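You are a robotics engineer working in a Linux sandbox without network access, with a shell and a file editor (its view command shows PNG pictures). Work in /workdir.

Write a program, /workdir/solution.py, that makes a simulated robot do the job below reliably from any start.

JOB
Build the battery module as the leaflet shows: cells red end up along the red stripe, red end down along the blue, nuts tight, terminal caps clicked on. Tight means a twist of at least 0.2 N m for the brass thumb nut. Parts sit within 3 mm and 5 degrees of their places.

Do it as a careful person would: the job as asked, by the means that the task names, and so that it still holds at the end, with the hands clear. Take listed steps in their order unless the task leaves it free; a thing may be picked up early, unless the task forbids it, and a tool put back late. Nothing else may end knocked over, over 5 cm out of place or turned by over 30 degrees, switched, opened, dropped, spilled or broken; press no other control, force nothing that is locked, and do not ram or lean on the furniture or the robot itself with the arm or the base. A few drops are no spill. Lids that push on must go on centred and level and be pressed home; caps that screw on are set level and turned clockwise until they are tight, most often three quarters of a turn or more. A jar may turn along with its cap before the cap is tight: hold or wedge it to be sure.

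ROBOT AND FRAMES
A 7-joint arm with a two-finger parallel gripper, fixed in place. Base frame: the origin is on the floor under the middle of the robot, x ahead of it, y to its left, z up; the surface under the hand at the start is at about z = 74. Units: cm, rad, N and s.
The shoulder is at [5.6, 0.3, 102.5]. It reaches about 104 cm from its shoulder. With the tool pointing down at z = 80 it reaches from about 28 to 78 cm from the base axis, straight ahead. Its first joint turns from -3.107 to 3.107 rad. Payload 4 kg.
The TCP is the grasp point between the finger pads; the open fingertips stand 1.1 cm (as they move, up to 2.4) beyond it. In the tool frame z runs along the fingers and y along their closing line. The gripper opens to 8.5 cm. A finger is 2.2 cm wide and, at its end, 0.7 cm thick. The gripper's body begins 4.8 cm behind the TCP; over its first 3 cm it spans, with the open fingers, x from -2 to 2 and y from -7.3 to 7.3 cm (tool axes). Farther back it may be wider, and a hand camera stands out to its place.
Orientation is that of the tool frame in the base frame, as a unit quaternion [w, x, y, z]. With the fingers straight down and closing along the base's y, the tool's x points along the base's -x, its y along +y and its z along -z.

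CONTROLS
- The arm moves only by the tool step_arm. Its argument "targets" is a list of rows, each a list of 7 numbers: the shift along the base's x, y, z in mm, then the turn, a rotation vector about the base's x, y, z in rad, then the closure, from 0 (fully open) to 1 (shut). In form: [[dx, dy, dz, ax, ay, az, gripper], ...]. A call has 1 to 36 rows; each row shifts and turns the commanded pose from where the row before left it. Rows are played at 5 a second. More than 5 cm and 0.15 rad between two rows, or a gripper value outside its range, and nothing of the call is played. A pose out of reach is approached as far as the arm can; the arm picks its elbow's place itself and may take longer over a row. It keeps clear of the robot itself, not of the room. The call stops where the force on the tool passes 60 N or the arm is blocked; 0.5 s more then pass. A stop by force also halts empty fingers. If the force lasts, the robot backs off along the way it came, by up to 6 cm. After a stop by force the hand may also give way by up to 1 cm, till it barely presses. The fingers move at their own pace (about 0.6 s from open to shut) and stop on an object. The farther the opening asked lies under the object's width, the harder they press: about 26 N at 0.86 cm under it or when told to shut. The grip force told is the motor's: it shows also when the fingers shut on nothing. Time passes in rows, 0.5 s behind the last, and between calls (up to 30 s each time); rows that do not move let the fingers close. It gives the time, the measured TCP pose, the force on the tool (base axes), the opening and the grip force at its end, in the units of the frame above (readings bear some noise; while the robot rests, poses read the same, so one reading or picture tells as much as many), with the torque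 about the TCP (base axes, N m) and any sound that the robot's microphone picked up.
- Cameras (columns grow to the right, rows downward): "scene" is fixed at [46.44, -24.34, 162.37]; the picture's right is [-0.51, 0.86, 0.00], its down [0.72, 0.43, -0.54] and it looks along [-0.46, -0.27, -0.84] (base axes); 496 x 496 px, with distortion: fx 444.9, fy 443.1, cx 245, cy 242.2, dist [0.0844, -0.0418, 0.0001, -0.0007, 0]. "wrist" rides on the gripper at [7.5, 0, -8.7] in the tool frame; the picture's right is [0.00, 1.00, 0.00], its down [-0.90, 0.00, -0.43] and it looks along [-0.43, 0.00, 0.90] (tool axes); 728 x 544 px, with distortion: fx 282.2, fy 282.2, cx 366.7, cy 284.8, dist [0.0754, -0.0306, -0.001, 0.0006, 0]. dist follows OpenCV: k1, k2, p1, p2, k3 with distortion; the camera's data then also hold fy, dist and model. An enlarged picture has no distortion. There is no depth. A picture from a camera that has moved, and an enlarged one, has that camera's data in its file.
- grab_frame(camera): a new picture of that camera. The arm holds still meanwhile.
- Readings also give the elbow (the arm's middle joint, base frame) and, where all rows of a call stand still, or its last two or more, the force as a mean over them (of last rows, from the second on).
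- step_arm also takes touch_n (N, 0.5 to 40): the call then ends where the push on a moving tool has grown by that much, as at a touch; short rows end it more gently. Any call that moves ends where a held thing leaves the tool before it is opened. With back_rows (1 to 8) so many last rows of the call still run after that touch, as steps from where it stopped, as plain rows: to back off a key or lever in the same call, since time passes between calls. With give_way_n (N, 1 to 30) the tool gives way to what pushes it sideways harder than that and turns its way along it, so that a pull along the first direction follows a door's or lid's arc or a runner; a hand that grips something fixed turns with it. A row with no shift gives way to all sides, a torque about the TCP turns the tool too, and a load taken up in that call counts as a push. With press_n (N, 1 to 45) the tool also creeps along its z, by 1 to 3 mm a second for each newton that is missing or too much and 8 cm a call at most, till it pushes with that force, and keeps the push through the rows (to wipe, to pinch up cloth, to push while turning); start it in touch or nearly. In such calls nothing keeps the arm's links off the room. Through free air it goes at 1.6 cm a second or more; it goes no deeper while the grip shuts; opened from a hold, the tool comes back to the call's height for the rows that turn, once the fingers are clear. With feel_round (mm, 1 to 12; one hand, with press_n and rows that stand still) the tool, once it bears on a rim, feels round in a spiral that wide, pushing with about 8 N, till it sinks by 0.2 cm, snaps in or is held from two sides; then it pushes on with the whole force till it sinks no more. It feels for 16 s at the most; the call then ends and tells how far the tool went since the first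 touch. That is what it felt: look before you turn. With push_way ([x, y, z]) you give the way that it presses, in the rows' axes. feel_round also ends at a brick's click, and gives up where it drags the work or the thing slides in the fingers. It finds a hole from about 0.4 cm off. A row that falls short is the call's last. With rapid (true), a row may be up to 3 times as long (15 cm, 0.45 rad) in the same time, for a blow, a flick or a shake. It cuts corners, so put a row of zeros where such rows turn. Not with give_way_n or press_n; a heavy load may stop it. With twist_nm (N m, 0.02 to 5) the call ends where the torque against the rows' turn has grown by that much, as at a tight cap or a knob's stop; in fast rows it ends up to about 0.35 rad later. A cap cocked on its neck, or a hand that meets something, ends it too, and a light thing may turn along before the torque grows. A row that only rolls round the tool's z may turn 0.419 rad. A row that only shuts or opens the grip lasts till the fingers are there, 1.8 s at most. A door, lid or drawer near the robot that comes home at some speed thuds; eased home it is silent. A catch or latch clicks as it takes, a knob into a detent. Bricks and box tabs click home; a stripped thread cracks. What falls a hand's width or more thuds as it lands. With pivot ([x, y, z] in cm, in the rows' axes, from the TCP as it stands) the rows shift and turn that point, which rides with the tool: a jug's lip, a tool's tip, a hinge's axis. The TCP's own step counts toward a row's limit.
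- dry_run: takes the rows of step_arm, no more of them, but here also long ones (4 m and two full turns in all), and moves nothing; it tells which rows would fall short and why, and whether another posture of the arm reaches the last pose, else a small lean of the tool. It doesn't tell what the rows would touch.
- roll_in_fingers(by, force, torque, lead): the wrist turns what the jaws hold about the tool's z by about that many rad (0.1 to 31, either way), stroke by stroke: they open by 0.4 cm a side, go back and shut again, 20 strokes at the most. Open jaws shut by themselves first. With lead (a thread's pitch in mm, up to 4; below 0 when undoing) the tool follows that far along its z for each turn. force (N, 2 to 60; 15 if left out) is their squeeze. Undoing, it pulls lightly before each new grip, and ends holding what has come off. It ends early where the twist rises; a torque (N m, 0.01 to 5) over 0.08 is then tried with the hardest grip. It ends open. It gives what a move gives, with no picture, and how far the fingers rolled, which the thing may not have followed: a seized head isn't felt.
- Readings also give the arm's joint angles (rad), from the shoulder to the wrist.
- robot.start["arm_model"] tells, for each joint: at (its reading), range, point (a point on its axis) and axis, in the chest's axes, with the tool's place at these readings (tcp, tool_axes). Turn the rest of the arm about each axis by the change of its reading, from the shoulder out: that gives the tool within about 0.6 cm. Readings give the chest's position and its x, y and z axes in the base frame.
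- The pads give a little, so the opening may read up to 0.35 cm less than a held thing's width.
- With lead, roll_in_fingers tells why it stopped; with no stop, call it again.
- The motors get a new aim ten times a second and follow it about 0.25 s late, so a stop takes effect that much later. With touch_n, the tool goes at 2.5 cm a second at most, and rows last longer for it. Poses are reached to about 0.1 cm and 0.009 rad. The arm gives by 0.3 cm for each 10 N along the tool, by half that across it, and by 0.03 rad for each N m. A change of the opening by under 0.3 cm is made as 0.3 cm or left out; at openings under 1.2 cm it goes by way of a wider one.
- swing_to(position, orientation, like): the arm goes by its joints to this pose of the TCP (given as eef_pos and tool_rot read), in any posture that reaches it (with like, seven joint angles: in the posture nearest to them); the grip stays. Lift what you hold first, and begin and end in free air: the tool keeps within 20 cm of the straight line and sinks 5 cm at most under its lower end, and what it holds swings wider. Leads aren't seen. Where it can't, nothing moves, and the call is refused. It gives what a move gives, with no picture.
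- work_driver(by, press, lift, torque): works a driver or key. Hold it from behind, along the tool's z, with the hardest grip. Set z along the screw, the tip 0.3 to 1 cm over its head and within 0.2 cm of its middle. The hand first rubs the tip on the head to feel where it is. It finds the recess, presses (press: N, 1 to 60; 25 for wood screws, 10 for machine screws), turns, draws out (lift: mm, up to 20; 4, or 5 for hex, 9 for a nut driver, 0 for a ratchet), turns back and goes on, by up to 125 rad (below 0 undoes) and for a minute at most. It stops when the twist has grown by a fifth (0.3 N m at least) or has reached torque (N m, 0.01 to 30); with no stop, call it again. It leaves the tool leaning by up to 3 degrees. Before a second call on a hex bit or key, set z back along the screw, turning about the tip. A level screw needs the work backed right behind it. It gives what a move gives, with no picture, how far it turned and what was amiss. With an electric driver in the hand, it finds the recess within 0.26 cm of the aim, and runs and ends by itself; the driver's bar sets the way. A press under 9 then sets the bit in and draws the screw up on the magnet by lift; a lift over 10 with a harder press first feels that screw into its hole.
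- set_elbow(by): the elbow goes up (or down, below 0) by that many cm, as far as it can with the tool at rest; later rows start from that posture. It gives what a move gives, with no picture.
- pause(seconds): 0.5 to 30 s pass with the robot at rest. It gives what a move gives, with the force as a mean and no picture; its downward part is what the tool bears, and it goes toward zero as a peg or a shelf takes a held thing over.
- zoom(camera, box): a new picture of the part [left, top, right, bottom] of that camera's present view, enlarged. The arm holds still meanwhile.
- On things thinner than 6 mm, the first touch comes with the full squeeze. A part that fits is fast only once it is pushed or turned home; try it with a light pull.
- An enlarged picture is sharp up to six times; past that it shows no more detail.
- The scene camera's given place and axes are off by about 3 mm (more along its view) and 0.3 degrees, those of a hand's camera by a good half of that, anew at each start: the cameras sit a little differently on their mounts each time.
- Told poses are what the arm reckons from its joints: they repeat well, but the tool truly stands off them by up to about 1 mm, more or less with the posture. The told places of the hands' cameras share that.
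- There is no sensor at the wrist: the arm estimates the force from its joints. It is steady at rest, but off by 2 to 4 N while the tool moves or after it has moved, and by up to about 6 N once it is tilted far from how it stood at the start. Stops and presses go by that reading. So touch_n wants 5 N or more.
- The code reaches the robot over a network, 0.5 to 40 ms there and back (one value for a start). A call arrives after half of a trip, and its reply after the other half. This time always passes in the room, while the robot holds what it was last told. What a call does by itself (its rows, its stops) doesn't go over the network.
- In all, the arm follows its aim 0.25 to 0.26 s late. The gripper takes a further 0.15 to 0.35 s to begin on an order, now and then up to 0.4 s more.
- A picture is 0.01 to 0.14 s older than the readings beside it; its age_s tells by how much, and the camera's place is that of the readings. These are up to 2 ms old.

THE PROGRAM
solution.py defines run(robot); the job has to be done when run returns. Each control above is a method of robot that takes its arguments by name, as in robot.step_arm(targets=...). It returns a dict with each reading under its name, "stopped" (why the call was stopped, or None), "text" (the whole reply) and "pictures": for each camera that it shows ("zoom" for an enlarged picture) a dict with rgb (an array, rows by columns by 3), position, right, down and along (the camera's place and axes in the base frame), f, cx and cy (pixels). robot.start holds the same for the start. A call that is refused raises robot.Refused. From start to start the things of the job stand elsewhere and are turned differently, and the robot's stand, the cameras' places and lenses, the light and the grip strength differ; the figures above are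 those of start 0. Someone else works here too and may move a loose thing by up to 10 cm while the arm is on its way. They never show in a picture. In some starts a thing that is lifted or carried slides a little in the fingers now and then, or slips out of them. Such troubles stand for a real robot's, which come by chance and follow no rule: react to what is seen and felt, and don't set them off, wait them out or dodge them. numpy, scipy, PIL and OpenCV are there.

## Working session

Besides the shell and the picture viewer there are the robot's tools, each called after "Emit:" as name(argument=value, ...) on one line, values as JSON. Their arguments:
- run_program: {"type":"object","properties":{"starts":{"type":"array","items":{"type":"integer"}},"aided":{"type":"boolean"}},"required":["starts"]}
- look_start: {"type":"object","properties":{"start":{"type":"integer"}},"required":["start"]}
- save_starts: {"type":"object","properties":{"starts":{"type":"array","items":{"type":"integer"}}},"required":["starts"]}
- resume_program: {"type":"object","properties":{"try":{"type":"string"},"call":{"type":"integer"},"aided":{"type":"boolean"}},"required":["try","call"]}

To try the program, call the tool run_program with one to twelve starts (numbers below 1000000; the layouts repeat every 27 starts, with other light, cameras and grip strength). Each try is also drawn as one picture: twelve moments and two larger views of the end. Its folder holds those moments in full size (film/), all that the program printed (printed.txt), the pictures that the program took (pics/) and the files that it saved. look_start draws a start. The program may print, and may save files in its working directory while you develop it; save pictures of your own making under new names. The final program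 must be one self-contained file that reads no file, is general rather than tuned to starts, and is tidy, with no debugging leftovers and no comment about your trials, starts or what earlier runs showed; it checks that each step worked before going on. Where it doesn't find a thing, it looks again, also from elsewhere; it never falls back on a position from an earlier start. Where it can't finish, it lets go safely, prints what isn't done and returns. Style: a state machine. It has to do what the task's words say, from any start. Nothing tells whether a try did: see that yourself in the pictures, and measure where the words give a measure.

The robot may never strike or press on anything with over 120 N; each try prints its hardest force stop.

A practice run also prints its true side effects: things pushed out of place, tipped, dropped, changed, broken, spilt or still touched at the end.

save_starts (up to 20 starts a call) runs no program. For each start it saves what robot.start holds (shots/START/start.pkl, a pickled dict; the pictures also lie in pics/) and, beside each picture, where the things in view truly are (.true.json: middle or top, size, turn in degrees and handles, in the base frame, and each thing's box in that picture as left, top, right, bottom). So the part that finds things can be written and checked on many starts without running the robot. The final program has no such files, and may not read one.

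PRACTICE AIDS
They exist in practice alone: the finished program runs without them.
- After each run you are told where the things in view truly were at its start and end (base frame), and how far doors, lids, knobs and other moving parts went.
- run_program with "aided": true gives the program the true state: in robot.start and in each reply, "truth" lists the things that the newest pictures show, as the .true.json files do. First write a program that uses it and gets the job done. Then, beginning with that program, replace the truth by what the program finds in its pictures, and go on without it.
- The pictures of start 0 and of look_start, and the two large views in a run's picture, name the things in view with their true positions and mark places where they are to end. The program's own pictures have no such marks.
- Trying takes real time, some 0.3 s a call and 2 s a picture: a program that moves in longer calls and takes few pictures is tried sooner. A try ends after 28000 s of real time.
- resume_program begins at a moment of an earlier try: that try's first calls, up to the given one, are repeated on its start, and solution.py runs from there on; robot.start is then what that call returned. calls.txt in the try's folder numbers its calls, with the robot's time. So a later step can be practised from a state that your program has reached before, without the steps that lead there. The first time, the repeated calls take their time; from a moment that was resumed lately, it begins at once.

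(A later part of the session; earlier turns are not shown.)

```bash
cd /workdir && cat src/60_plan.py
```

```text
# ---------------------------------------------------------------- grips

@dataclass(frozen=True)
class Hold:
    """How an upright part is taken."""
    centre: tuple           # the point of the part that comes between the pads
    lowest: float           # how far down the fingertips may go, from the part's underside
    width: float
    is_round: bool
    lift: float = 3.5       # how far it has to rise straight up


HOLDS = {
    'base': Hold((0, 0, 2.6), 1.5, 6.2, False, 0.5),
    'cooler': Hold((0, 0, 1.6), 0.6, 1.6, False),
    'cell': Hold((0, 0, 5.8), 4.95, 1.8, True, 7.2),
    'frame': Hold((0, 0, 2.2), 1.25, 1.7, True),
    'bar': Hold((2.6, 0, 1.1), 0.5, 1.2, True),
    'clamp': Hold((0, 0, 0.45), 0.1, 5.4, False),
    'nut': Hold((0, 0, 0.9), 0.25, 2.6, True),
    'red cap': Hold((0, 0, 0.9), 0.25, 1.5, True),
    'black cap': Hold((0, 0, 0.9), 0.25, 1.5, True),
}


@dataclass(frozen=True)
class Handle:
    """Two opposite sides of a part that the pads can take, however it lies."""
    low: tuple              # corners of the area of contact, drawn midway between the two sides
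    high: tuple
    width: float
    across: tuple = ()      # the closing direction; without one, any at right angles to the part's z
    floor: float = -99.0    # height on the part that the fingertips have to stay above
    fall: float = 0.0       # how far they may stand beyond the side on which the part is to be set down

    def points(self, pitch):
        counts = np.maximum(np.ceil(np.subtract(self.high, self.low) / pitch), 1)
        return self.low + lattice(*((np.arange(n) + 0.5) / n for n in counts)) * np.subtract(self.high, self.low)

    def closings(self, down):
        """The closing directions that are about level when gravity points this way."""
        angles = np.arctan2(down[1], down[0]) + YAWS
        round_about = np.c_[np.cos(angles), np.sin(angles), 0 * angles]
        ways = np.outer((1, -1), self.across) if self.across else round_about
        return ways[np.abs(ways @ down) < 0.65]


HANDLES = {
    'cooler': (Handle((-4.8, 0, 0.1), (4.8, 0, 2.5), 1.6, (0, 1, 0)),
               Handle((-4.8, -0.6, 1.3), (4.8, 0.6, 1.3), 2.6, (0, 0, 1))),
    'cell': (Handle((0, 0, 0), (0, 0, CELL_LENGTH), 1.8),
             Handle((-0.3, -0.3, 3.25), (0.3, 0.3, 3.25), CELL_LENGTH, (0, 0, 1))),
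    'frame': (Handle((0, 0, 1.1), (0, 0, 3.1), 1.7, floor=1.0), Handle((-8, 0, 0), (8, 0, 0.9), 6.0, (0, 1, 0))),
    'bar': (Handle((2.6, 0, 0.4), (2.6, 0, 1.5), 1.2, floor=0.35),
            Handle((-5, 0, 0), (5, 0, 0.3), 1.55, (0, 1, 0), fall=0.4)),
    'clamp': (Handle((-8, 0, 0), (8, 0, 0.8), 5.4, (0, 1, 0)),),
    'nut': (Handle((0, 0, 0.5), (0, 0, 1.3), 2.6, fall=0.3),
            Handle((-0.6, -0.6, 0.7), (0.6, 0.6, 0.7), 1.4, (0, 0, 1))),
    **dict.fromkeys(('red cap', 'black cap'), (Handle((0, 0, 0), (0, 0, 1.35), 1.5, fall=0.4),
                                               Handle((-0.4, -0.4, 0.75), (0.4, 0.4, 0.75), 1.5, (0, 0, 1), fall=0.2))),
}
YAWS = np.arange(24) * np.pi / 12
TILTS = np.radians([0, 18, -18, 35, -35, 45, -45, 55, -55])
ROUND_SIDE = None
WRIST_SKIN = (palm_solids() + wrist_solids()).skin(1.6)
WRIST_CORNERS = np.vstack((palm_solids() + wrist_solids()).hulls())


@dataclass
class Grip:
    tool: np.ndarray        # where the tool goes to take the part
    in_hand: np.ndarray     # the part's pose in the tool's frame once it is held
    centre: np.ndarray      # the point between the pads, in the part's frame
    side: np.ndarray        # the part's direction that is to point down when it is let go
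    width: float
    lift: float
    cost: float
    spare: float = 0.0      # how much wider than that the part is before the fingers turn it straight
    opening: float = 0.0
    way: np.ndarray = field(default_factory=UP.copy)    # the hand comes from this direction and leaves in it


@functools.lru_cache(maxsize=None)
def hand_skin(opening):
    return finger_solids(opening).skin(0.45), np.vstack([knuckle_solids(opening).skin(1.1), WRIST_SKIN])


def upright_grips(thing, tilts=(0, 0.1, -0.1, 0.2, -0.2, 0.33, -0.33, 0.47, 0.6)):
    """Grips from above on a standing part, leaning more or less."""
    hold = HOLDS[thing.name]
    flip = RED_END_DOWN if thing.name == 'cell' and thing.pose[2, 2] < 0 else UPRIGHT
    centre = np.array(hold.centre, float)

    def tool(yaw, tilt, roll):
        axes = pointing_down(yaw, tilt, roll)
        tip_height = hold.lowest + 1.1 * abs(np.sin(tilt)) + (hold.width / 2 + 0.3) * abs(np.sin(roll))
        beyond = (centre[2] - tip_height) / -axes[2, 2]
        return flip @ pose(centre + axes[:, 2] * (beyond - tip_depth(hold.width)), axes)

    rolls = [0] if hold.is_round else [roll for roll in np.arange(-3, 4) / 10 if abs(roll) * hold.width < 0.7]
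    return [Grip(thing.pose @ tool(yaw, tilt, roll), inverse(tool(yaw, tilt, 0)), carry(flip, centre), -flip[:3, 2],
                 hold.width, hold.lift, 4 * abs(tilt) + 0.3 * (tilt < 0) + 12 * abs(roll))
            for tilt in tilts for roll in rolls for yaw in (YAWS if hold.is_round else (0, np.pi))]


def attitudes(name, upright=True):
    """Groups of the sides with which a part can be set down: first the right one, then one new grip from it, then two.

    A flat part that lies upside down is leant on its end, to fall the right way.
    """
    if name == 'cooler':
        return [-UP], [(1, 0, 0), (-1, 0, 0)], [(0, 1, 0), (0, -1, 0), UP]
    if KINDS[name].span:
        return [-UP], [(0.966, 0, -0.259), (-0.966, 0, -0.259)], [UP]
    return ([-UP], [ROUND_SIDE], [UP])[::1 if upright else -1]


def facing(sides, direction):
    """Of these sides of a part, the one that lies nearest to a direction."""
    return max((unit(direction * (1, 1, 0) if side is ROUND_SIDE else side) for side in sides), key=direction.dot)


def fingertip_places(handle, axes, floors):
    """Places for the fingertips on a handle, drawn back behind each floor (a normal and a distance along it)."""
    tips = handle.points(1.4)
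    offsets = lattice((-0.6, 0, 0.6), 0, (0.4, 1.0)) if len(tips) < 3 else [UP]
    tips = (tips[:, None] + offsets @ axes.T).reshape(-1, 3)
    for normal, limit in floors * 6:
        corner = np.abs(normal @ axes[:, :2]) @ (1.1, handle.width / 2 + 0.5)
        back = normal - (normal @ axes[:, 1]) * axes[:, 1]
        tips -= np.outer(np.maximum(tips @ normal + corner + 0.16 - limit, 0), back / max(back @ back, 0.1))
    return tips


def pinches(thing, sides):
    """Grips on a part in any attitude with which it can be set down on one of these sides."""
    shape, down, grips = thing.kind.shape, -thing.pose[2, :3], []
    for handle in HANDLES[thing.name]:
        contact = handle.points(0.1)
        for y, tilt in itertools.product(handle.closings(down), TILTS):
            z = turn(y * tilt) @ unit(down - (down @ y) * y)
            axes, side = np.column_stack([np.cross(y, z), y, z]), facing(sides, z)
            if side @ z < 0.55 or abs(side @ y) > 0.3:
                continue
            underside = (shape.skin @ side).max()
            floors = [(side, underside + handle.fall), (-UP, -handle.floor), (down, (shape.skin @ down).max())]
            leaning = 1.5 * (angle_between(z, down) ** 2 + angle_between(z, side) ** 2) + 5 * abs(y @ down)
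            for tip in fingertip_places(handle, axes, floors):
                tool = pose(tip - z * tip_depth(handle.width), axes)
                beside, _, ahead = ((contact - tip) @ axes).T
                inside = np.minimum(1.1 - np.abs(beside), np.minimum(-ahead, 2.5 + ahead))
                touched = contact[inside > 0]
                if len(touched) < 4 or (carry(tool, WRIST_CORNERS) @ side).max() > underside - 0.4:
                    continue
                fall = max(0.0, tip @ side + 1.1 * abs(side @ axes[:, 0]) - underside)
                looseness = 0.5 / min(np.ptp(touched, axis=0).max(), 2.0) + 0.3 / inside.max()
                lever = distance(touched.mean(0), thing.kind.middle)
                grips.append(Grip(thing.pose @ tool, inverse(tool), touched.mean(0), side, handle.width,
                                  max(HOLDS[thing.name].lift, 5.0), leaning + looseness + 2 * fall + 0.12 * lever))
    return grips


def last_resorts(thing):
    """Grips that set a part down as it lies. Those on a round part may be skew: the fingers then turn it straight."""
    grips = pinches(thing, [-levelled(thing.kind, thing.pose)[2, :3]])
    for grip, angle in itertools.product(grips, [0.0] if thing.kind.span else (0.0, 0.35, -0.35, 0.7, -0.7)):
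        pivot = pose(carry(thing.pose, grip.centre))
        tool = pivot @ at(yaw=angle) @ inverse(pivot) @ grip.tool
        beside, across, _ = carry(inverse(tool), thing.skin).T
        spare = np.ptp(across[np.abs(beside) < 1.3]) - grip.width if angle else 0.0
        yield replace(grip, tool=tool, spare=max(spare, 0.0), cost=grip.cost + 3 * abs(angle))


# ---------------------------------------------------------------- plans

RAKE_OPENING = 6.0
RAKE_GAP = 0.5              # between the fingers and the plate as they come down behind it


@dataclass
class Plan:
    thing: Thing
    grip: Grip
    goal: np.ndarray        # where the part is to go: in the base's frame if it is mounted
    mounts: bool
    cost: float


def supposing(thing, T, test):
    """The outcome of a test with the thing imagined set down at another pose."""
    present = thing.pose, thing.askew
    thing.pose, thing.askew = T, False
    try:
        return test()
    finally:
        thing.pose, thing.askew = present


def hand_room(tool, opening, solids, own=Solids()):
    """Least gap between the hand and the table or the solids. Its upper part wants more, also from its own load."""
    fingers, upper = (carry(tool, points) for points in hand_skin(round(opening, 1)))
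    if fingers[:, 2].min() < TABLE + 0.05:
        return -1.0
    return min(solids.gap(fingers, 2.0).min(), (solids + own).gap(upper, 2.4).min() - 0.4,
               upper[:, 2].min() - TABLE - 0.2)


def crowding(room):
    return np.inf if room < 0.08 else 0.5 / (room + 0.15)


def way_out(thing, grip, others):
    """Cost and direction of the better way to an askew part and back: from above, or along the fingers."""
    options = []
    for way, penalty in ((UP, 0.0), (-grip.tool[:3, 2], 0.3)):
        shifts = np.outer((0.8, 1.6, 3.0, 5.0), way)
        room = min(hand_room(shifted(grip.tool, shift), grip.opening, others) for shift in shifts)
        clash = max(0.0, -others.gap(thing.skin + shifts[:, None]).min())
        options.append((crowding(room) + 6 * clash + penalty, way))
    return min(options, key=lambda option: option[0])


class Planner:
    def __init__(self, world, arm):
        self.world, self.arm = world, arm
        self.shunned = []           # tool poses at which the present step has gone wrong
        self.visited = []           # places from which the camera has looked closely in this step
        self.track = Solids()       # the room that is kept free for sliding the base

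    def overhang(self, tool):
        return self.world.ground.overhang(carry(tool, WRIST_CORNERS))

    def effort(self, tool, rise):
        """Cost of coming down to a tool pose from so far above."""
        failures = sum(distance(T[:2, 3], tool[:2, 3]) < 1.5 and lean_between(T, tool) < 0.15 for T in self.shunned)
        return max(strain(tool), strain(shifted(tool, UP * rise))) + 0.7 * failures + self.overhang(tool)

    # ---- taking and mounting

    def usable(self, thing, grips):
        """The grips that the arm can take without touching anything else, with their costs; the likeliest first."""
        others = self.world.solids(but=[thing])
        for grip in grips:
            grip.cost += self.effort(grip.tool, grip.lift)
        for grip in sorted((grip for grip in grips if np.isfinite(grip.cost)), key=lambda grip: grip.cost):
            options = []
            for play, penalty in ((1.4, 0.0), (0.7, 0.5)):
                opening = grip.width + grip.spare + play
                tool = shifted(grip.tool, grip.tool[:3, 2] * min(0.0, tip_depth(grip.width) - tip_depth(opening)))
                options.append((crowding(hand_room(tool, opening, others, thing.solids)) + penalty, opening))
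                if options[0][0] < 0.8:
                    break
            cost, grip.opening = min(options)
            if thing.askew and np.isfinite(cost):
                detour, grip.way = way_out(thing, grip, others)
                cost += detour
            if np.isfinite(cost):
                hidden = others.crossed(carry(thing.pose, thing.kind.shape.edges[::6, :3]), carry(grip.tool, CAMERA))
                yield grip, grip.cost + cost + 2.0 * hidden.mean() ** 2

    def ease(self, thing, grips):
        """Cost of the likeliest of these grips; infinite if none can be taken."""
        return next((cost for _, cost in self.usable(thing, grips)), np.inf)

    def mount(self, thing, step, base):
        """The best grip and seat for mounting a part that stands the right way up, or None."""
        others = self.world.solids(but=[thing])
        costs, best = {}, None
        for grip, cost in self.usable(thing, upright_grips(thing)):
            if best and grip.cost + 0.4 > best.cost:
                break
            cost += 0.1 * lean_between(grip.tool, self.arm.pose)
            for seat in step.seats(thing):
                tool = base.pose @ seat @ inverse(grip.in_hand)
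                key = np.round(tool, 2).tobytes()
                if key not in costs:
                    costs[key] = (self.effort(tool, SAFE_HEIGHT - 0.7 - step.place[2])
                                  + step.preference(inverse(base.pose) @ tool))
                    if np.isfinite(costs[key]):
                        costs[key] += crowding(hand_room(tool, grip.width + 0.5, others))
                total = cost + costs[key]
                if np.isfinite(total) and (best is None or total < best.cost):
                    best = Plan(thing, grip, seat, True, total)
        return best

    # ---- setting down

    def free_spots(self, thing, others):
        """Places on the bare table, well within reach, with room round them; the best first."""
        ground = self.world.ground
        spots, room = ground.bare_spots(thing.solids)
        if not len(spots):
            return
        room = np.minimum(room, others.gap(spots + 0.2 * UP, 14.0))
        merit = (np.minimum(room, thing.kind.radius + 10) + 0.3 * np.minimum(ground.margin(spots), 18)
                 - 0.1 * np.linalg.norm(spots - thing.middle, axis=1))
        reach = np.linalg.norm(spots[:, :2] - SHOULDER[:2], axis=1)
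        merit[(room < min(thing.kind.radius, 4.0) + 2.5) | (reach < 36) | (reach > 64)] = -np.inf
        while np.isfinite(merit.max()):
            spot = spots[np.argmax(merit)]
            merit[np.linalg.norm(spots - spot, axis=1) < 5] = -np.inf
            yield spot

    def placings(self, thing, grip):
        """Poses in which a part that is held with this grip can be let go on the table, with their costs."""
        others, skin = self.world.solids(but=[thing]) + self.track, thing.kind.shape.skin
        level = turn(shortest_turn(grip.in_hand[:3, :3] @ grip.side, UP)) @ grip.in_hand[:3, :3]
        tips = carry(inverse(grip.in_hand), hand_skin(round(grip.width, 1))[0])
        height = max((skin @ grip.side).max(), (tips @ grip.side).max() + 0.1)
        for spot in itertools.islice(self.free_spots(thing, others), 14):
            options = []
            for yaw in bearing_of(spot) + YAWS:
                axes = pointing_down(yaw) @ level
                part = pose(spot + UP * height - axes @ skin.mean(0) * (1, 1, 0), axes)
                tool = part @ inverse(grip.in_hand)
                if self.overhang(tool) < 1:
                    options.append((self.effort(tool, 8) + 0.15 * lean_between(tool, grip.tool), tool, part))
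            clear = ((part, effort) for effort, tool, part in sorted(options, key=lambda option: option[0])
                     if effort < 3 and others.gap(carry(part, skin)).min() > 1.5
                     and hand_room(tool, grip.width + 1.0, others) > 0.3)
            yield from itertools.islice(clear, 0, 12, 3)

    def relocate(self, thing, grips, follow_up=lambda: 0.0):
        """A plan that takes a part with one of these grips and sets it down elsewhere, or None.

        follow_up gives the cost of going on with the part from the place that it is imagined at.
        """
        options = [(grip, cost + 0.1 * lean_between(grip.tool, self.arm.pose))
                   for grip, cost in itertools.islice(self.usable(thing, grips), 12)]
        for grip, cost in sorted(options, key=lambda option: option[1])[:3]:
            plans = (Plan(thing, grip, goal, False, cost + effort + 5 + supposing(thing, goal, follow_up))
                     for goal, effort in itertools.islice(self.placings(thing, grip), 16))
            plans = list(itertools.islice((plan for plan in plans if np.isfinite(plan.cost)), 5))
            if plans:
                return min(plans, key=lambda plan: plan.cost)
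        return None

    def righting(self, thing, upright, follow_up=lambda: 0.0):
        """A plan that sets a part down the right way up, else as few grips away from that as it can, or None."""
        for sides in attitudes(thing.name, upright):
            plan = self.relocate(thing, pinches(thing, sides), follow_up)
            if plan:
                return plan

            def follow_up(better=sides):
                return self.ease(thing, pinches(thing, better))
        return self.relocate(thing, list(last_resorts(thing))) if thing.askew else None

    def setting_aside(self, held, grip, upright):
        """A plan that sets the held part down in the best attitude that its grip allows, or None."""
        along = grip.in_hand[2, :3]
        for side in [facing(sides, along) for sides in attitudes(held.name, upright)] + [along]:
            if side @ along > 0.5:
                for goal, effort in self.placings(held, replace(grip, side=side)):
                    return Plan(held, replace(grip, side=side), goal, False, effort)
        return None

    # ---- bringing things within reach

    def raking(self, plate):
        """Tool poses that hook the fingertips behind a far plate and draw it within reach, or None."""
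        away = unit(plate.pose[:3, 1] * (1, 1, 0)) * np.sign(plate.pose[:3, 1] @ outward(plate.middle))
        rack = self.world.one('rack')
        others, obstacles = self.world.solids(but=[plate]), self.world.solids(but=[plate, rack])
        draws = []
        for draw in np.arange(1.0, 12.0):
            nearer = shifted(plate.pose, -away * draw)
            falls_off = rack and plate.pose[2, 3] > TABLE + 0.6 and (rack.middle - nearer[:3, 3]) @ away > 6
            if falls_off or obstacles.gap(carry(nearer, border(17.6, 5.4, 0.6, 0.6)[0])).min() < 0.5:
                break
            ease = supposing(plate, nearer, lambda: self.ease(plate, upright_grips(plate)))
            draws.append((max(ease, 1.2), draw if np.isfinite(ease) else -draw))
        for tilt in np.arange(0.3, 1.15, 0.05) if draws else ():
            axes = pointing_down(np.arctan2(away[1], away[0]), tilt)
            corner = plate.pose[:3, 3] + away * (2.7 + 0.65 * np.tan(tilt) + RAKE_GAP) + UP * 0.15
            hook = pose(corner - axes @ (-1.1, 0, tip_depth(RAKE_OPENING)), axes)
            if max(strain(hook), strain(shifted(hook, UP * 4))) < 0.6 and hand_room(hook, RAKE_OPENING, others) > 0.1:
                return hook, shifted(hook, -away * (abs(min(draws)[1]) + RAKE_GAP))
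        return None

    def dragging(self, thing):
        """A tool pose that sets the shut fingertips on top of a part, and a shift toward free room; or None."""
        others, skin = self.world.solids(but=[thing]), thing.skin
        body, tops = skin[skin[:, 2] > skin[:, 2].min() + 0.25], skin[skin[:, 2] > skin[:, 2].max() - 0.15]
        tops = tops[np.argsort(np.linalg.norm(tops - thing.middle, axis=1))][:24:4]
        ways = []
        for way in circle(0, 0, 0, 3.5, 16):
            gaps = others.gap(body + np.outer((0, 0.15, 0.3, 0.6, 1), way)[:, None], 3.0)
            if gaps.min() > min(gaps[0].min(), 0.0) - 0.15 and self.world.ground.margin(thing.middle + way)[0] > 4:
                ways.append((0.3 * max(0.0, reach_of(thing.middle + way) - 64) - gaps[-1].mean(), way))
        ways, options = sorted(ways, key=lambda way: way[0])[:4], []
        for top, yaw, tilt in itertools.product(tops, YAWS, (0.2, 0.5, 0.8, 1.0, -0.2, -0.5)):
            axes = pointing_down(yaw, tilt)
            tool = pose(top - axes @ (-1.1 * np.sign(tilt), 0, tip_depth(0)), axes)
            cost = self.effort(tool, 4) + abs(tilt) + 0.1 * distance(top, thing.middle)
            options += [(cost + penalty, tool, way) for penalty, way in ways if np.isfinite(cost)]
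        for _, tool, way in sorted(options, key=lambda option: option[0]):
            shifts = (0.1 * way - 0.2 * UP, 0.5 * way, way, -2 * tool[:3, 2], -4.5 * tool[:3, 2])
            if all(hand_room(shifted(tool, shift), 0.0, others) > 0.05 for shift in shifts):
                return tool, way
        return None

    def site_ok(self, T):
        """Whether all steps can be done on a base that stands there."""
        posts = carry(T, [(POST_X, 0, 0), (-POST_X, 0, 0)])
        sockets = carry(T, [(x, y, 0) for x, y in SOCKETS])
        if max(map(reach_of, posts)) > 69.6 or max(map(reach_of, sockets)) > 68.4 or reach_of(T[:3, 3]) < 40:
            return False
        swept = np.vstack([circle(*post[:2], TABLE + 19.5, 10.7, 24) for post in posts])
        return all(leaflet.solids.gap(swept).min() > 1.0 for leaflet in self.world.all('leaflet'))

    def new_site(self, base):
        """Grip and goal for sliding the base to where it can be worked on, and the parts in its way; or None.

        It is too heavy to be lifted at arm's length.
        """
        world, away = self.world, outward(base.middle)
        stands = sum((thing.solids for thing in world.things if thing.name in ('tray', 'rack')), Solids())
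        loose = [thing for thing in world.things if thing.name in HANDLES and stands.gap(thing.skin).min() > 0.5]
        fixed, rim = world.solids(but=[base] + loose), border(19.6, 10.0, (0.15, 1.2), 0.6)[0]
        moves = sorted(itertools.product(np.arange(-12, 30), np.arange(-30, 31), np.arange(-10, 11) * 0.15),
                       key=lambda move: np.hypot(move[0], move[1]) + 9 * abs(move[2]))
        goals = (shifted(base.pose @ at(yaw=spin), aside * np.cross(UP, away) - inward * away)
                 for inward, aside, spin in moves)
        goals = (goal for goal in goals if self.site_ok(shifted(goal, 0.6 * outward(goal[:3, 3])))
                 and world.ground.margin(carry(goal, rim)).min() > 5 and fixed.gap(carry(goal, rim)).min() > 1.6)
        grips = [grip for grip, _ in self.usable(base, upright_grips(base, tilts=(0, 0.1, -0.1, 0.2, 0.3)))]
        options = []
        for rank, goal in enumerate(itertools.islice(goals, 600)):
            way = line(base.pose, goal, 1.0)
            grip = next((grip for grip in grips[:6]
                         if all(np.isfinite(strain(T @ inverse(grip.in_hand), STRETCH + 1)) for T in way)), None)
            if grip and fixed.gap(np.vstack([carry(T, rim) for T in way]), 1.0).min() > 0.5:
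                track = Solids(np.array(way) @ base.kind.shape.solids.poses[0], [(9.8, 5.0, 0.6)] * len(way), [0] * len(way))
                track.halves[-1] += 1.0
                blockers = [thing for thing in loose if track.gap(thing.skin).min() < 0.5]
                options.append((len(blockers) + rank / 600, grip, goal, track, blockers))
                if not blockers:
                    break
        return min(options, key=lambda option: option[0])[1:] if options else None

    # ---- moving and looking

    def vantage(self, points, but=()):
        """The tool pose from which the camera sees these points best, and otherwise than before."""
        middle, blockers, solids = points.mean(0), self.world.solids(but), self.world.solids()
        back = 7.0 + 1.2 * np.linalg.norm(points - middle, axis=1).max()
        options = []
        for yaw, tilt, more in itertools.product(bearing_of(middle) + YAWS[::2], (-0.2, 0.25, 0.6, 0.9), (0, 5, 12)):
            axes = pointing_down(yaw, tilt)
            tool = within_reach(pose(middle - axes @ (3, 0, back + more), axes))
            sight = middle - carry(tool, CAMERA)
            alike = sum(max(0.0, 1 - angle_between(sight, middle - eye)) for eye in self.visited
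                        if distance(middle, eye) < 2 * np.linalg.norm(sight))
            options.append((self.effort(tool, 0) + 0.06 * np.linalg.norm(sight) + 1.5 * alike + 0.4 * abs(tilt - 0.4)
                            + 3 * max(0.0, angle_between(sight, axes @ (-0.3, 0, 1)) - 0.3)
                            + 1.5 * np.var(points @ unit(sight)) / np.var(points, axis=0).sum()
                            + 0.1 * lean_between(tool, self.arm.pose)
                            + 3 * blockers.crossed(points, middle - sight).mean(), tool))
        for cost, tool in sorted(options, key=lambda option: option[0]):
            if np.isfinite(cost) and hand_room(tool, FULL_OPENING, solids) > 1.5:
                self.visited.append(carry(tool, CAMERA))
                return tool
        raise Setback('there is no place to look from')

    def way(self, start, goal, opening, load):
        """Poses that lead from start to goal above the things on the table; load is held, in the tool's frame."""
        others = self.world.solids(but=[self.world.held])
        points = np.vstack([*hand_skin(round(opening, 1)), load])[::2]

        def room(poses):
            return others.gap(np.vstack([carry(T, points) for T in poses]), 1.5).min()

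        def raised(T, height, inward):
            T = shifted(T, UP * max(0.0, TABLE + height - carry(T, points)[:, 2].min()))
            return within_reach(shifted(T, -inward * outward(T[:3, 3])))

        wanted = min(0.8, room([start]), room([goal])) - 0.1
        short = distance(start[:3, 3], goal[:3, 3]) < 6 and lean_between(start, goal) < 0.45
        detours = [(0, 0)] * int(short) + [(8.3, 0), (SAFE_HEIGHT, 0), (SAFE_HEIGHT, 8), (15, 8), (15, 16), (28, 20)]
        options = []
        for height, inward in detours:
            corners = [start, raised(start, height, 0), raised(start, height, inward),
                       raised(goal, height, inward), raised(goal, height, 0), goal]
            legs = [sweep(a, b) for a, b in zip(corners, corners[1:]) if np.abs(a - b).max() > 1e-3]
            poses = sum(legs, []) or [goal]
            options.append((room([T for a, b in zip([start] + poses, poses) for T in line(a, b, 1.5)]), poses))
            if options[-1][0] >= wanted:
                return poses
        return max(options, key=lambda option: option[0])[1]
```

```bash
cd /workdir && cat src/50_arm.py
```

```text
# ---------------------------------------------------------------- the arm

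UPPER_ARM, FOREARM, HAND_LENGTH = 42.07, 31.44, 30.95
STRETCH = 72.0              # farthest distance of the wrist from the shoulder that is used
SAFE_HEIGHT = 11.5          # above all the parts


class Setback(Exception):
    """A step has not gone as planned."""


def pointing_down(yaw, tilt=0.0, roll=0.0):
    """Tool axes with the camera's side toward yaw; tilt lifts that side, roll lifts one finger."""
    return (at(yaw=yaw) @ about_x(np.pi) @ about_y(tilt) @ about_x(roll))[:3, :3]


def polar(reach, bearing, z):
    return np.array([SHOULDER[0] + reach * np.cos(bearing), SHOULDER[1] + reach * np.sin(bearing), z])


def wrist_of(T):
    return T[:3, 3] - HAND_LENGTH * T[:3, 2]


def strain(T, stretch=STRETCH):
    """How awkward a tool pose is for the arm with its elbow up; infinite where it can't be taken."""
    span = wrist_of(T) - SHOULDER
    length = np.linalg.norm(span)
    if not 24 < length <= stretch or np.hypot(span[0], span[1]) < 20:
        return np.inf
    left = unit(np.cross(UP, span))
    droop = np.arccos((length ** 2 + FOREARM ** 2 - UPPER_ARM ** 2) / (2 * length * FOREARM))
    forearm = turn(left * droop) @ span / length
    hinge = unit(np.cross(forearm, T[:3, 2]))
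    bend = angle_between(forearm, T[:3, 2])
    twist = angle_between(-hinge, T[:3, 1])
    margins = np.array([bend - 0.2, 1.99 - bend, hinge @ left + 0.3, 2.75 - twist])
    if margins.min() < 0:
        return np.inf
    return 0.05 * twist ** 2 + 0.15 * max(0.0, length - 70) ** 2 + 20 * (np.maximum(0.2 - margins, 0) ** 2).sum()


def within_reach(T):
    """The pose, drawn toward the robot as far as needed."""
    span = wrist_of(T) - SHOULDER
    flat = np.hypot(span[0], span[1])
    excess = max(0.0, flat - np.sqrt(max((STRETCH - 0.02) ** 2 - span[2] ** 2, 400)))
    return shifted(T, -excess * span * (1, 1, 0) / flat)


def arm_coordinates(T):
    """Reach, bearing, height, lean (2) and yaw; the last three are relative to the bearing."""
    bearing = bearing_of(T[:3, 3])
    axes = turn(-bearing * UP) @ T[:3, :3]
    lean = shortest_turn(-UP, axes[:, 2])
    return np.array([reach_of(T[:3, 3]), bearing, T[2, 3], lean[0], lean[1], yaw_of(turn(-lean) @ axes)])


def arm_pose(coordinates):
    reach, bearing, z, lean_x, lean_y, yaw = coordinates
    return pose(polar(reach, bearing, z), turn(bearing * UP) @ turn([lean_x, lean_y, 0]) @ pointing_down(yaw))


def sweep(start, end, pace=4.0):
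    """Poses from start (left out) to end on an arc round the robot, easing in and out."""
    a, b = arm_coordinates(start), arm_coordinates(end)
    change = b - a
    length = np.linalg.norm(change[:3] * (1, max(a[0], b[0]), 1))
    angle = abs(change[1] + change[5]) + np.hypot(change[3], change[4]) + abs(change[1]) * np.hypot(a[3], a[4])
    count = int(np.ceil(1.3 * max(length / pace, angle / 0.135, 0.1)))
    share = np.arange(1, count + 1) / count
    share -= 0.3 * np.sin(2 * np.pi * share) / (2 * np.pi)
    return [within_reach(arm_pose(a + s * change)) for s in share[:-1]] + [end]


def line(start, end, pace=3.0):
    """Poses from start (left out) to end on a straight line."""
    count = int(np.ceil(max(distance(start[:3, 3], end[:3, 3]) / pace, lean_between(start, end) / 0.13, 0.1)))
    return [blend(start, end, share) for share in np.arange(1, count + 1) / count]


class Arm:
    """The readings scatter a little, so moves are reckoned from the aim: the pose that the arm was sent to."""

    def __init__(self, robot):
        self.robot = robot
        self.reading = robot.start
        self.aim = self.pose
        self.closure = float(np.clip(1 - self.opening / FULL_OPENING, 0, 1))
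        self.wound = False          # whether the wrist and the elbow may have left their usual posture

    @property
    def pose(self):
        w, x, y, z = self.reading['tool_rot']
        return pose(self.reading['eef_pos'], Rotation.from_quat([x, y, z, w]).as_matrix())

    @property
    def opening(self):
        return float(self.reading['grip_width'])

    @property
    def text(self):
        return self.reading['text'].lower()

    @property
    def snapped(self):
        return re.search(r'heard:.*(snap|click)', self.text) is not None

    def solids(self):
        return hand_in_sight(self.opening).moved(self.pose)

    def note(self, reading):
        """Takes in the reply to a move whose end the robot chose."""
        self.reading = reading
        self.aim = self.pose

    def ask_opening(self, opening):
        """Sets the opening for the moves that follow."""
        self.closure = float(np.clip(1 - opening / FULL_OPENING, 0, 1))

    def play(self, poses, **options):
        """Moves through the poses. Returns why the arm stopped early, or None."""
        stations = [self.aim]
        for goal in poses:
            stations += line(stations[-1], goal, 4.8)
        for first in range(0, len(stations) - 1, 36):
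            batch = stations[first:first + 37]
            rows = [[*map(float, 10 * (b[:3, 3] - a[:3, 3])), *map(float, turn_vector(b[:3, :3] @ a[:3, :3].T)), self.closure]
                    for a, b in zip(batch, batch[1:])]
            self.reading, self.aim = self.robot.step_arm(targets=rows, **options), batch[-1]
            if self.reading['stopped'] or options.keys() - {'touch_n'}:
                self.aim = self.pose
            if self.reading['stopped']:
                return self.reading['stopped']
        return None

    def follow(self, poses, tolerance=0.2):
        """Moves through free air, and takes out what the arm then stands off the last pose."""
        goal = poses[-1]
        for _ in range(4):
            stop = self.play(poses)
            if stop:
                raise Setback(stop)
            self.aim = blend(self.aim, self.pose, 0.5 if distance(goal[:3, 3], self.pose[:3, 3]) < 0.25 else 1.0)
            miss, lean = distance(self.aim[:3, 3], goal[:3, 3]), lean_between(self.aim, goal)
            if miss < tolerance and lean < 0.003 + 0.03 * tolerance:
                return
            poses = [goal]
        if miss > 1.5 or lean > 0.15:
            self.wound = True
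            raise Setback('the arm does not get there')

    def go(self, goal, tolerance=0.2, pace=3.0):
        """Moves through free air in a straight line."""
        self.follow(line(self.aim, goal, pace), tolerance)

    def feel(self, goal, force, pace=0.5, **options):
        """Moves in a line until the goal or a touch. Tells whether it touched."""
        stop = self.play(line(self.aim, goal, pace), touch_n=force, **options)
        if stop and 'force' not in stop:
            raise Setback(stop)
        return bool(stop)

    def feel_round(self, force):
        """Feels in a spiral for the hole under the held part, and presses it in."""
        self.play([self.aim], press_n=force, feel_round=3, push_way=[0, 0, -1])

    def grip(self, opening):
        self.ask_opening(opening)
        self.play([self.aim] * 2)

    def roll(self, angle, force, **options):
        """Turns a nut down its thread, stroke by stroke. Returns how far the fingers rolled."""
        self.note(self.robot.roll_in_fingers(by=float(angle), force=force, lead=1.0, **options))
        self.ask_opening(self.opening)
        self.wound = True
        return float(re.search(r'fingers rolled: (\S+)', self.text).group(1))

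    def unwind(self):
        """Turns the wrist toward the middle of its range and lifts the elbow. The TCP stays where it is."""
        twist = self.reading['joint angles'][6]
        self.play([self.aim @ at(yaw=share * (twist - np.clip(twist, -1.2, 1.2))) for share in (0.5, 1.0)])
        self.note(self.robot.set_elbow(by=30))
        self.wound = False

    def swing(self, bearing):
        """Goes by the joints to a pose high over the table, in the usual posture with the elbow up."""
        self.wound = False
        x, y, z, w = map(float, Rotation.from_matrix(pointing_down(bearing, 0.45)).as_quat())
        self.note(self.robot.swing_to(position=polar(44, bearing, TABLE + 34).tolist(), orientation=[w, x, y, z],
                                      like=[float(bearing), 0.1, 0, 1.4, 0, 1.9, 0]))


class Eye:
    """The camera on the wrist."""

    def __init__(self, robot, arm):
        self.robot, self.arm = robot, arm
        self.lens = robot.start['pictures']['wrist']
        self.mount = inverse(arm.pose) @ View(self.lens).told
        self.correction, self.balance = np.eye(4), NEUTRAL

    def wide(self):
        picture = self.robot.grab_frame(camera='wrist')['pictures']['wrist']
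        view = View(picture, self.correction, self.arm.solids(), self.balance)
        self.balance = view.colours['balance']
        return view

    def close_up(self, points):
        """An enlarged picture of the points' surroundings."""
        lens, size = self.lens, np.array(self.lens['rgb'].shape[1::-1], float)
        local = carry(inverse(self.arm.pose @ self.mount @ self.correction), points)
        flat = local[:, :2] / np.maximum(local[:, 2:], 1.0)
        stretch = 1 + lens['dist'][0] * np.minimum((flat ** 2).sum(1, keepdims=True), 1.0)
        pixels = np.clip(lens['f'] * flat * stretch + (lens['cx'], lens['cy']), 0, size)
        low, high = pixels.min(0), pixels.max(0)
        half = size / 2 * np.clip(((high - low) / size).max() + 0.03, 0.36, 0.9)
        middle = np.clip((low + high) / 2, half, size - half)
        box = [int(round(value)) for value in (*(middle - half), *(middle + half))]
        picture = self.robot.zoom(camera='wrist', box=box)['pictures']['zoom']
        return View(picture, self.correction, self.arm.solids(), self.balance)
```

```bash
cd /workdir && cat src/40_world.py
```

```text
# ---------------------------------------------------------------- what lies where

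SHOULDER = np.array([6.0, 0.0, 102.5])
OWN_SPACE = 45.0            # radius round the shoulder in which nothing stands but the table
TABLE_TOP = Solids.box((-200, -200, TABLE - 20), (200, 200, TABLE))
SEARCH_ORDER = (['leaflet'], ['base'], ['frame', 'clamp'], ['tray'], ['cell'], ['cooler', 'bar'], ['nut'],
                ['red cap'], ['rack'], ['black cap'])


def reach_of(point):
    return float(np.hypot(point[0] - SHOULDER[0], point[1] - SHOULDER[1]))


def bearing_of(point):
    return float(np.arctan2(point[1] - SHOULDER[1], point[0] - SHOULDER[0]))


def outward(point):
    return unit((point - SHOULDER) * (1, 1, 0))


def convincing(colour, fit):
    return colour > (0.45 if fit.plain else 0.65) and fit.support > 0.3 and colour + fit.support > 1.28


def levelled(kind, T):
    """The pose turned about the part's middle until it lies flat on its nearest side."""
    down = -T[2, :3]
    sides = kind.shape.faces if kind.span else [UP, -UP, unit(down * (1, 1, 0))]
    levelling = turn(shortest_turn(T[:3, :3] @ max(sides, key=down.dot), -UP))
    return kind.centred(carry(T, kind.middle), levelling @ T[:3, :3])


def look_alikes(kind, T):
    """The poses in which a part's main body fills about the same room: a round one in any attitude that is level."""
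    if kind.span:
        turns = [UPRIGHT, about_x(np.pi)] + [about_y(np.pi), at(yaw=np.pi)] * int(kind.span > np.pi)
        attitudes = [T @ half_turn for half_turn in turns]
    else:
        attitudes = [T, UPRIGHT, RED_END_DOWN] + [at(yaw=yaw) @ on_side(0) for yaw in np.arange(12) * np.pi / 6]
    return [kind.centred(carry(T, kind.middle), attitude[:3, :3]) for attitude in attitudes]


def oddness(kind, T):
    """Penalty on the match of a part that does not lie flat."""
    return 0.2 * (lean_between(T, levelled(kind, T)) > 0.08)


def rested(kind, T, eye, solids):
    """The pose moved along the line of sight until the part rests on the table or on a solid; or None."""
    skin = carry(T, kind.shape.skin)
    skin = np.vstack([skin[::len(skin) // 60 + 1], skin[np.argsort(skin[:, 2])[:8]]])
    shifts = np.outer(np.arange(-5, 5, 0.1), unit(carry(T, kind.middle) - eye))
    gaps, above = ((solids + TABLE_TOP).gap(skin + shifts[:, None] + UP * rise, 0.5) for rise in (0.0, 0.3))
    borne = ((gaps < 0.04) & (above > 0.04)).any(1)
    landings = shifts[1:][borne[1:] & ~borne[:-1] & (gaps[1:].min(1) > -0.35)]
    return shifted(T, min(landings, key=np.linalg.norm)) if len(landings) else None


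@dataclass(eq=False)
class Thing:
    name: str
    pose: np.ndarray
    warmth: float = 0.0         # how coppery it has looked
    merit: float = 0.0          # how well it matched when last seen
    sharpness: float = 0.0      # pixels per cm of the picture that it was last measured in
    showing: float = 0.0        # how well it matches in the newest picture
    askew: bool = False         # it is in none of its usual resting poses
    sure: bool = True           # its attitude is beyond doubt

    @property
    def kind(self):
        return KINDS[self.name]

    @property
    def solids(self):
        return self.kind.shape.solids.moved(self.pose)

    @property
    def skin(self):
        return carry(self.pose, self.kind.shape.skin)

    @property
    def middle(self):
        return carry(self.pose, self.kind.middle)


class Ground:
    """A map of the table's top, in squares of 1 cm. Walls and clutter lie outside of what it knows."""
    CORNER = np.array([-80, -85])

    def __init__(self):
        self.grid = lattice(np.arange(175) + self.CORNER[0], np.arange(171) + self.CORNER[1], TABLE).reshape(171, 175, 3)
        self.bare = np.zeros(self.grid.shape[:2], bool)
        self.inland = self.beyond = None

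    @staticmethod
    def depths(mask):
        return cv2.distanceTransform(mask.astype(np.uint8), cv2.DIST_L2, 5)

    def update(self, view, solids):
        pixels = view.project(self.grid)
        seen = view.lookup(view.clear & ~view.cover(solids, 0.8), pixels)
        seen &= np.linalg.norm(self.grid[..., :2] - view.eye[:2], axis=2) < 1.3 * (view.eye[2] - TABLE)
        self.bare[seen] = view.lookup(cv2.dilate(view.colours['table'], np.ones((3, 3))), pixels)[seen] > 0.4
        top = (self.bare | (solids.gap(self.grid, 3.0) < 3.0)).astype(np.uint8)
        top = cv2.morphologyEx(top, cv2.MORPH_CLOSE, np.ones((11, 11), np.uint8)) > 0
        self.inland = self.depths(top)
        self.beyond = self.depths(~top & (np.linalg.norm(self.grid[..., :2] - SHOULDER[:2], axis=2) > OWN_SPACE))

    def values(self, image, points):
        x, y = np.clip(np.rint(np.reshape(points, (-1, 3))[:, :2] - self.CORNER), 0, (174, 170)).astype(int).T
        return image[y, x]

    def margin(self, points):
        """How far the points are from the edge of the known table top."""
        return self.values(self.inland, points)

    def overhang(self, points):
        """How far the points stand out over what is not known to be free."""
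        return float(self.values(self.beyond, points).max())

    def bare_spots(self, vacated):
        """Places on the table, and the radius of bare table round each; the vacated solids count as gone."""
        room = self.depths(self.bare | (vacated.gap(self.grid, 3.0) < 2.0))
        return self.grid[room > 2], room[room > 2]


class World:
    """The things on the table, kept up to date from pictures."""

    def __init__(self):
        self.ground = Ground()
        self.things = []            # all that is on the table, the base included
        self.mounted = []           # parts of the module, with poses in the base's frame
        self.held = None
        self.astray = {}            # kinds that are sought in every attitude, each with poses to try first
        self.mirages = []           # places at which a close look has not borne out a stray part

    def all(self, name):
        return [thing for thing in self.things if thing.name == name]

    def one(self, name):
        return next(iter(self.all(name)), None)

    def expected(self, name):
        """How many things of a kind should be on the table."""
        return KINDS[name].count - sum(thing.name == name for thing in self.mounted + [self.held] if thing)

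    def missing(self, name):
        return max(0, self.expected(name) - len(self.all(name)))

    def unsure(self):
        return [thing for thing in self.things if not thing.sure]

    def lose(self, name, hints=()):
        """From now on, a part of this kind may lie anywhere and in any attitude."""
        self.astray[name], self.mirages = list(itertools.product(hints, (0.4, 1.5))), []

    def drop(self, things):
        self.things = [thing for thing in self.things if thing not in things]

    def shape_of(self, thing):
        """The thing's shape; that of the base includes what is mounted on it."""
        if thing.name != 'base' or not self.mounted:
            return thing.kind.shape
        shape = Shape()
        shape.include(thing.kind.shape, np.eye(4))
        for part in self.mounted:
            shape.include(part.kind.shape, part.pose)
        return shape

    def pieces(self):
        """All things and mounted parts, each where it is in the room."""
        parts = [Thing(part.name, base.pose @ part.pose) for base in self.all('base') for part in self.mounted]
        return self.things + parts + ([self.held] if self.held else [])

    def solids(self, but=()):
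        return sum((piece.solids for piece in self.pieces() if piece not in but), Solids())

    def surroundings(self, thing):
        """The solids of all that is not the thing, or mounted on it."""
        others = self.things + [self.held] if thing.name == 'base' else self.pieces()
        return sum((other.solids for other in others if other and other is not thing), Solids())

    # ---- one thing

    def measure(self, view, thing, slack, blockers, either_way=True):
        """Fits a thing near its pose. It rests on the table, unless it is askew or on the rack."""
        starts = [thing.pose] + ([thing.pose @ at(yaw=np.pi)] if thing.name == 'bar' and either_way else [])
        if thing.askew:
            fits = [fit for start in starts for fit in self.fits_askew(view, thing.kind, start, slack, blockers)]
            return max(fits, key=lambda fit: fit.support - oddness(thing.kind, fit.pose), default=Fit(thing.pose, 0, 1))
        spin = min(0.1, 0.4 * slack / thing.kind.radius ** 0.5) if thing.kind.span else 0
        if thing.name in ('frame', 'clamp'):
            sigma = [slack, slack, slack, 0.25 * slack, 0.15 * slack, spin]
        else:
            sigma = [slack, slack, 0, 0, 0, 0.2 * slack if abs(thing.pose[2, 2]) < 0.5 else spin]
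        fits = [fit_edges(view, self.shape_of(thing), start, np.array(sigma), blockers) for start in starts]
        return max(fits, key=lambda fit: fit.support)

    @staticmethod
    def fits_askew(view, kind, start, slack, blockers):
        """Fits of a part lying flat and leaning. One picture tells its distance badly; what it rests on does."""
        spin = 0.5 * min(slack, 0.5) / kind.shape.solids.halves.max() ** 0.5
        free = fit_edges(view, kind.shape, start, np.array([0.5 * slack, 0.5 * slack, 1.4 * slack, spin, spin, spin]),
                         blockers, axes=view.axes_toward(start[:3, 3]))
        if free.support < 0.3:
            yield free
            return
        for T, lean in ((levelled(kind, start), 0.01), (levelled(kind, free.pose), 0.01), (free.pose, spin / 2)):
            T = rested(kind, T, view.eye, blockers)
            if T is not None:
                yield fit_edges(view, kind.shape, T, np.array([0.15, 0.15, 0.03, lean, lean, spin]), blockers)

    @staticmethod
    def note_warmth(view, bar, T):
        spots = view.project(carry(T, bar.kind.shape.patches[0][1]))
        warmth = view.lookup(view.colours['warmth'], spots)[view.lookup(view.clear, spots)]
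        if len(warmth) > 8:
            bar.warmth = max(bar.warmth, float(np.percentile(warmth, 70)))

    def telling(self, view, thing):
        """Mask of the pixels in which no other known thing has the colour of this one."""
        others = [piece for piece in self.pieces() if piece is not thing]
        patches = [(carry(other.pose, points), colour in HUES[thing.name]) for other in others
                   for colour, points, beside in other.kind.shape.patches if not beside and 'not ' not in colour]
        alike = np.zeros(view.clear.shape, np.uint8)
        margin = lattice((-0.6, 0.6), (-0.6, 0.6), (-0.8, 0.1))
        for points, matches in sorted(patches, key=lambda patch: round(patch[0][:, 2].mean(), 1)):
            view.fill(alike, (points[:, None] + margin * matches).reshape(-1, 3), matches)
        twins = sum((other.solids for other in others if other.name in (thing.name, 'leaflet')), Solids())
        return view.clear & (alike == 0) & ~view.cover(twins, 0.1)

    def judge(self, view, thing, T, known=None):
        """Colour score of a thing at a pose, and the share of it that is in sight."""
        others = self.solids(but=[thing])
        if known is None:
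            known = self.telling(view, thing) if thing.askew else view.clear & ~view.cover(others, 0.1)
        hue = HUES[thing.name][0] if thing.askew else None
        (score,), (share,) = colour_score(view, thing.kind.shape, T, known, hue, others)
        return score, share

    def confirm(self, view, thing):
        """Measures a thing anew. True: it is there; False: it is gone; None: the picture leaves a doubt."""
        score, share = self.judge(view, thing, thing.pose)
        thing.showing = 0.0
        if share < 0.35:
            return None
        fit = self.measure(view, thing, 0.35, self.surroundings(thing), either_way=not thing.askew)
        fitted, _ = self.judge(view, thing, fit.pose)
        sharpness = view.sharpness(thing.middle) * fit.share
        if convincing(fitted, fit):
            if thing.name == 'bar':
                self.note_warmth(view, thing, fit.pose)
            thing.showing = fitted + fit.support + 0.4 * share
            thing.merit = max(thing.merit, thing.showing)
            moved = distance(fit.pose[:3, 3], thing.pose[:3, 3]) > 0.4 and fitted > score + 0.05
            if moved or sharpness > 0.7 * thing.sharpness:
                thing.pose, thing.sharpness = fit.pose, sharpness
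            return True if fit.support > {'cell': 0.3, 'base': 0.6}.get(thing.name, 0.72) else None
        colour, telling = max(score, fitted), sharpness > min(10.0, 0.7 * thing.sharpness)
        gone = colour < 0.3 or (telling and fit.support < 0.7 and (colour < 0.5 or fit.support < 0.25))
        return False if share > 0.5 and gone else None

    def plausible(self, thing):
        if thing.name == 'leaflet':
            return reach_of(thing.pose[:3, 3]) > 65 and thing.pose[:3, 1] @ outward(thing.pose[:3, 3]) > 0.8
        if thing.name in self.astray:
            off_table = reach_of(thing.middle) > 90 or (thing.askew and self.ground.margin(thing.skin).min() < 1)
            if off_table or sum(distance(thing.middle, place) < 1.5 for place in self.mirages) > 1:
                return False
        twins = [other for other in self.pieces() if other.name == thing.name]
        return not thing.askew or all(distance(thing.middle, twin.middle) > 1.3 for twin in twins)

    def accept(self, view, thing, fit, known=None):
        """Rates a newly fitted thing. Tells whether it matches well enough."""
        thing.pose = fit.pose
        if fit.support < 0.3 or not self.plausible(thing):
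            return False
        score, share = self.judge(view, thing, fit.pose, known)
        thing.merit = score + fit.support + 0.4 * share - thing.askew * (0.1 + oddness(thing.kind, fit.pose))
        thing.sharpness, thing.showing = view.sharpness(thing.middle) * fit.share, fit.support
        if thing.name == 'bar':
            self.note_warmth(view, thing, fit.pose)
        return convincing(score, fit) and share > (0.25 if thing.name in ('leaflet', 'rack') else 0.45)

    # ---- the whole picture

    @staticmethod
    def table_region(view):
        """Mask of the table top within the arm's working range."""
        table = ((view.colours['table'] > 0.6) & view.clear).astype(np.uint8)
        table = cv2.morphologyEx(table, cv2.MORPH_OPEN, np.ones((9, 9), np.uint8))
        region = np.zeros_like(table)
        if table.any():
            cv2.fillConvexPoly(region, cv2.convexHull(cv2.findNonZero(table)), 1)
        v, u = np.nonzero(region)
        region[v, u] = np.linalg.norm(view.on_plane(np.c_[u, v], TABLE)[:, :2] - SHOULDER[:2], axis=1) < 104
        return (region > 0) & view.clear

    def seek(self, view, name, region):
        """Things in their usual resting poses that match where the picture shows something unknown."""
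        kind, tray, solids = KINDS[name], self.one('tray'), self.solids()
        known = view.clear & ~view.cover(solids, 0.1)
        starts = [start for rest in kind.rests
                  for start in proposals(view, kind, rest, region & known, known, 2 * self.missing(name) + 1)]
        if name == 'cell' and tray:
            holes = [tray.pose @ at(x, y, 0.4) for x, y in TRAY_HOLES]
            starts = [start for start in starts if tray.solids.gap(carry(start, UP * 3.25) - UP * 2) > 0]
            starts += [hole @ rest for hole in holes for rest in (UPRIGHT, RED_END_DOWN)
                       if all(distance(cell.middle[:2], hole[:2, 3]) > 1.5 for cell in self.all('cell'))]
        things = [Thing(name, start, sure=name not in self.astray) for start in starts]
        return [thing for thing in things
                if self.accept(view, thing, self.measure(view, thing, 0.8 if name == 'frame' else 0.25, solids), known)]

    def seek_strays(self, view, name, region, hints, close=False):
        """Parts of a kind that match in any attitude, also on top of other things. A hint is a pose and its slack."""
        solids, known = self.solids(), self.telling(view, Thing(name, np.eye(4)))
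        starts = stray_proposals(view, KINDS[name], HUES[name][0], solids, region, known, 24 if close else 6, close)
        found = []
        for start, slack in [*itertools.product(starts, [0.5]), *hints]:
            thing = Thing(name, start, askew=True, sure=False)
            thing.pose = self.measure(view, thing, slack, solids).pose
            fit = self.measure(view, thing, 0.3, solids, either_way=False)
            if self.accept(view, thing, fit, known):
                if fit.plain or colour_score(view, thing.kind.shape, thing.pose, known)[1] > 0.3:
                    found.append(thing)
        return found

    @staticmethod
    def same_place(view, a, b):
        if a.name == b.name == 'cell' and not (a.askew or b.askew):
            return distance(a.middle, b.middle) < 1.6
        covers = view.cover(a.solids), view.cover(b.solids)
        return (covers[0] & covers[1]).sum() > 0.4 * min(covers[0].sum(), covers[1].sum())

    def admit(self, view, old, new):
        """Takes in the best matches, as far as there are such parts and each has a place of its own."""
        kept = []
        for thing in sorted(old + new, key=lambda thing: -thing.merit):
            rivals = [other for other in kept if thing in new or other in new]
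            if self.missing(thing.name) and not any(self.same_place(view, thing, other) for other in rivals):
                kept.append(thing)
                self.things.append(thing)

    def update(self, view):
        """Checks what is known against a picture and takes in what is new.

        Things that the picture leaves in doubt compete with what is found in it.
        """
        doubted = []
        for thing in list(self.things):
            there = self.confirm(view, thing)
            if there is False:
                self.things.remove(thing)
            elif there is None and not (thing.askew and thing.sure):
                doubted.append(thing)
        region = self.table_region(view)
        for names in SEARCH_ORDER:
            old = [thing for thing in doubted if thing.name in names]
            self.drop(old)
            new = [thing for name in filter(self.expected, names) for thing in self.seek(view, name, region)]
            for thing in old:
                near = [other for other in new if other.name == thing.name and distance(other.middle, thing.middle) < 14]
                thing.merit -= 0.3 if any(other.merit > thing.showing + 0.1 for other in near) else 0.01
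                for other in near:
                    if distance(other.middle, thing.middle) < 1.5 and other.pose[:3, 2] @ thing.pose[:3, 2] > 0.9:
                        other.warmth, other.sure = max(other.warmth, thing.warmth), thing.sure
            old += [thing for thing in self.things if thing.name in names]
            self.drop(old)
            self.admit(view, old, new)
        self.ground.update(view, self.solids())
        for name, hints in list(self.astray.items()):
            old = [thing for thing in self.all(name) if not thing.sure]
            if old or self.missing(name):
                self.drop(old)
                self.admit(view, old, self.seek_strays(view, name, region, hints))
            elif not any(thing.askew for thing in self.all(name)):
                del self.astray[name]

    def right_way_round(self, view, thing):
        """Turns a long part over or end for end, where more of its edges are found and fewer are not."""
        solids = self.solids(but=[thing])
        fits = [(fit, turned) for turned, T in enumerate(look_alikes(thing.kind, thing.pose))
                for fit in [fit_edges(view, thing.kind.shape, T, np.zeros(6), solids),
                            *self.fits_askew(view, thing.kind, T, 0.3, solids)]]
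        par = 0.72 * max(fit.support for fit, _ in fits)
        evidence = [(fit.support - par) * fit.weight * self.judge(view, thing, fit.pose)[0] for fit, _ in fits]
        fit, turned = fits[np.argmax(evidence)]
        if turned:
            thing.pose, thing.askew = fit.pose, True

    def pinpoint(self, view, thing):
        """Settles in an enlarged picture how an unsure part lies, or that it is not there."""
        self.things.remove(thing)
        lying = [rested(thing.kind, T, view.eye, self.solids()) for T in look_alikes(thing.kind, thing.pose)]
        hints = [(T, 0.4) for T in [thing.pose] + lying if T is not None] + self.astray.get(thing.name, [])
        found = self.seek(view, thing.name, view.clear) + self.seek_strays(view, thing.name, view.clear, hints, True)
        best = max(found, key=lambda other: other.merit, default=None)
        if not best or best.showing < 0.45:
            self.mirages.append(thing.middle)
            return
        if best.name == 'cooler':       # it is the same either way up
            best.pose = max(look_alikes(best.kind, best.pose), key=lambda T: T[:3, 2] @ (2 * UP - outward(best.middle)))
        elif best.kind.span:
            self.right_way_round(view, best)
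        best.sure, best.warmth = True, max(best.warmth, thing.warmth)
        self.things.append(best)
```

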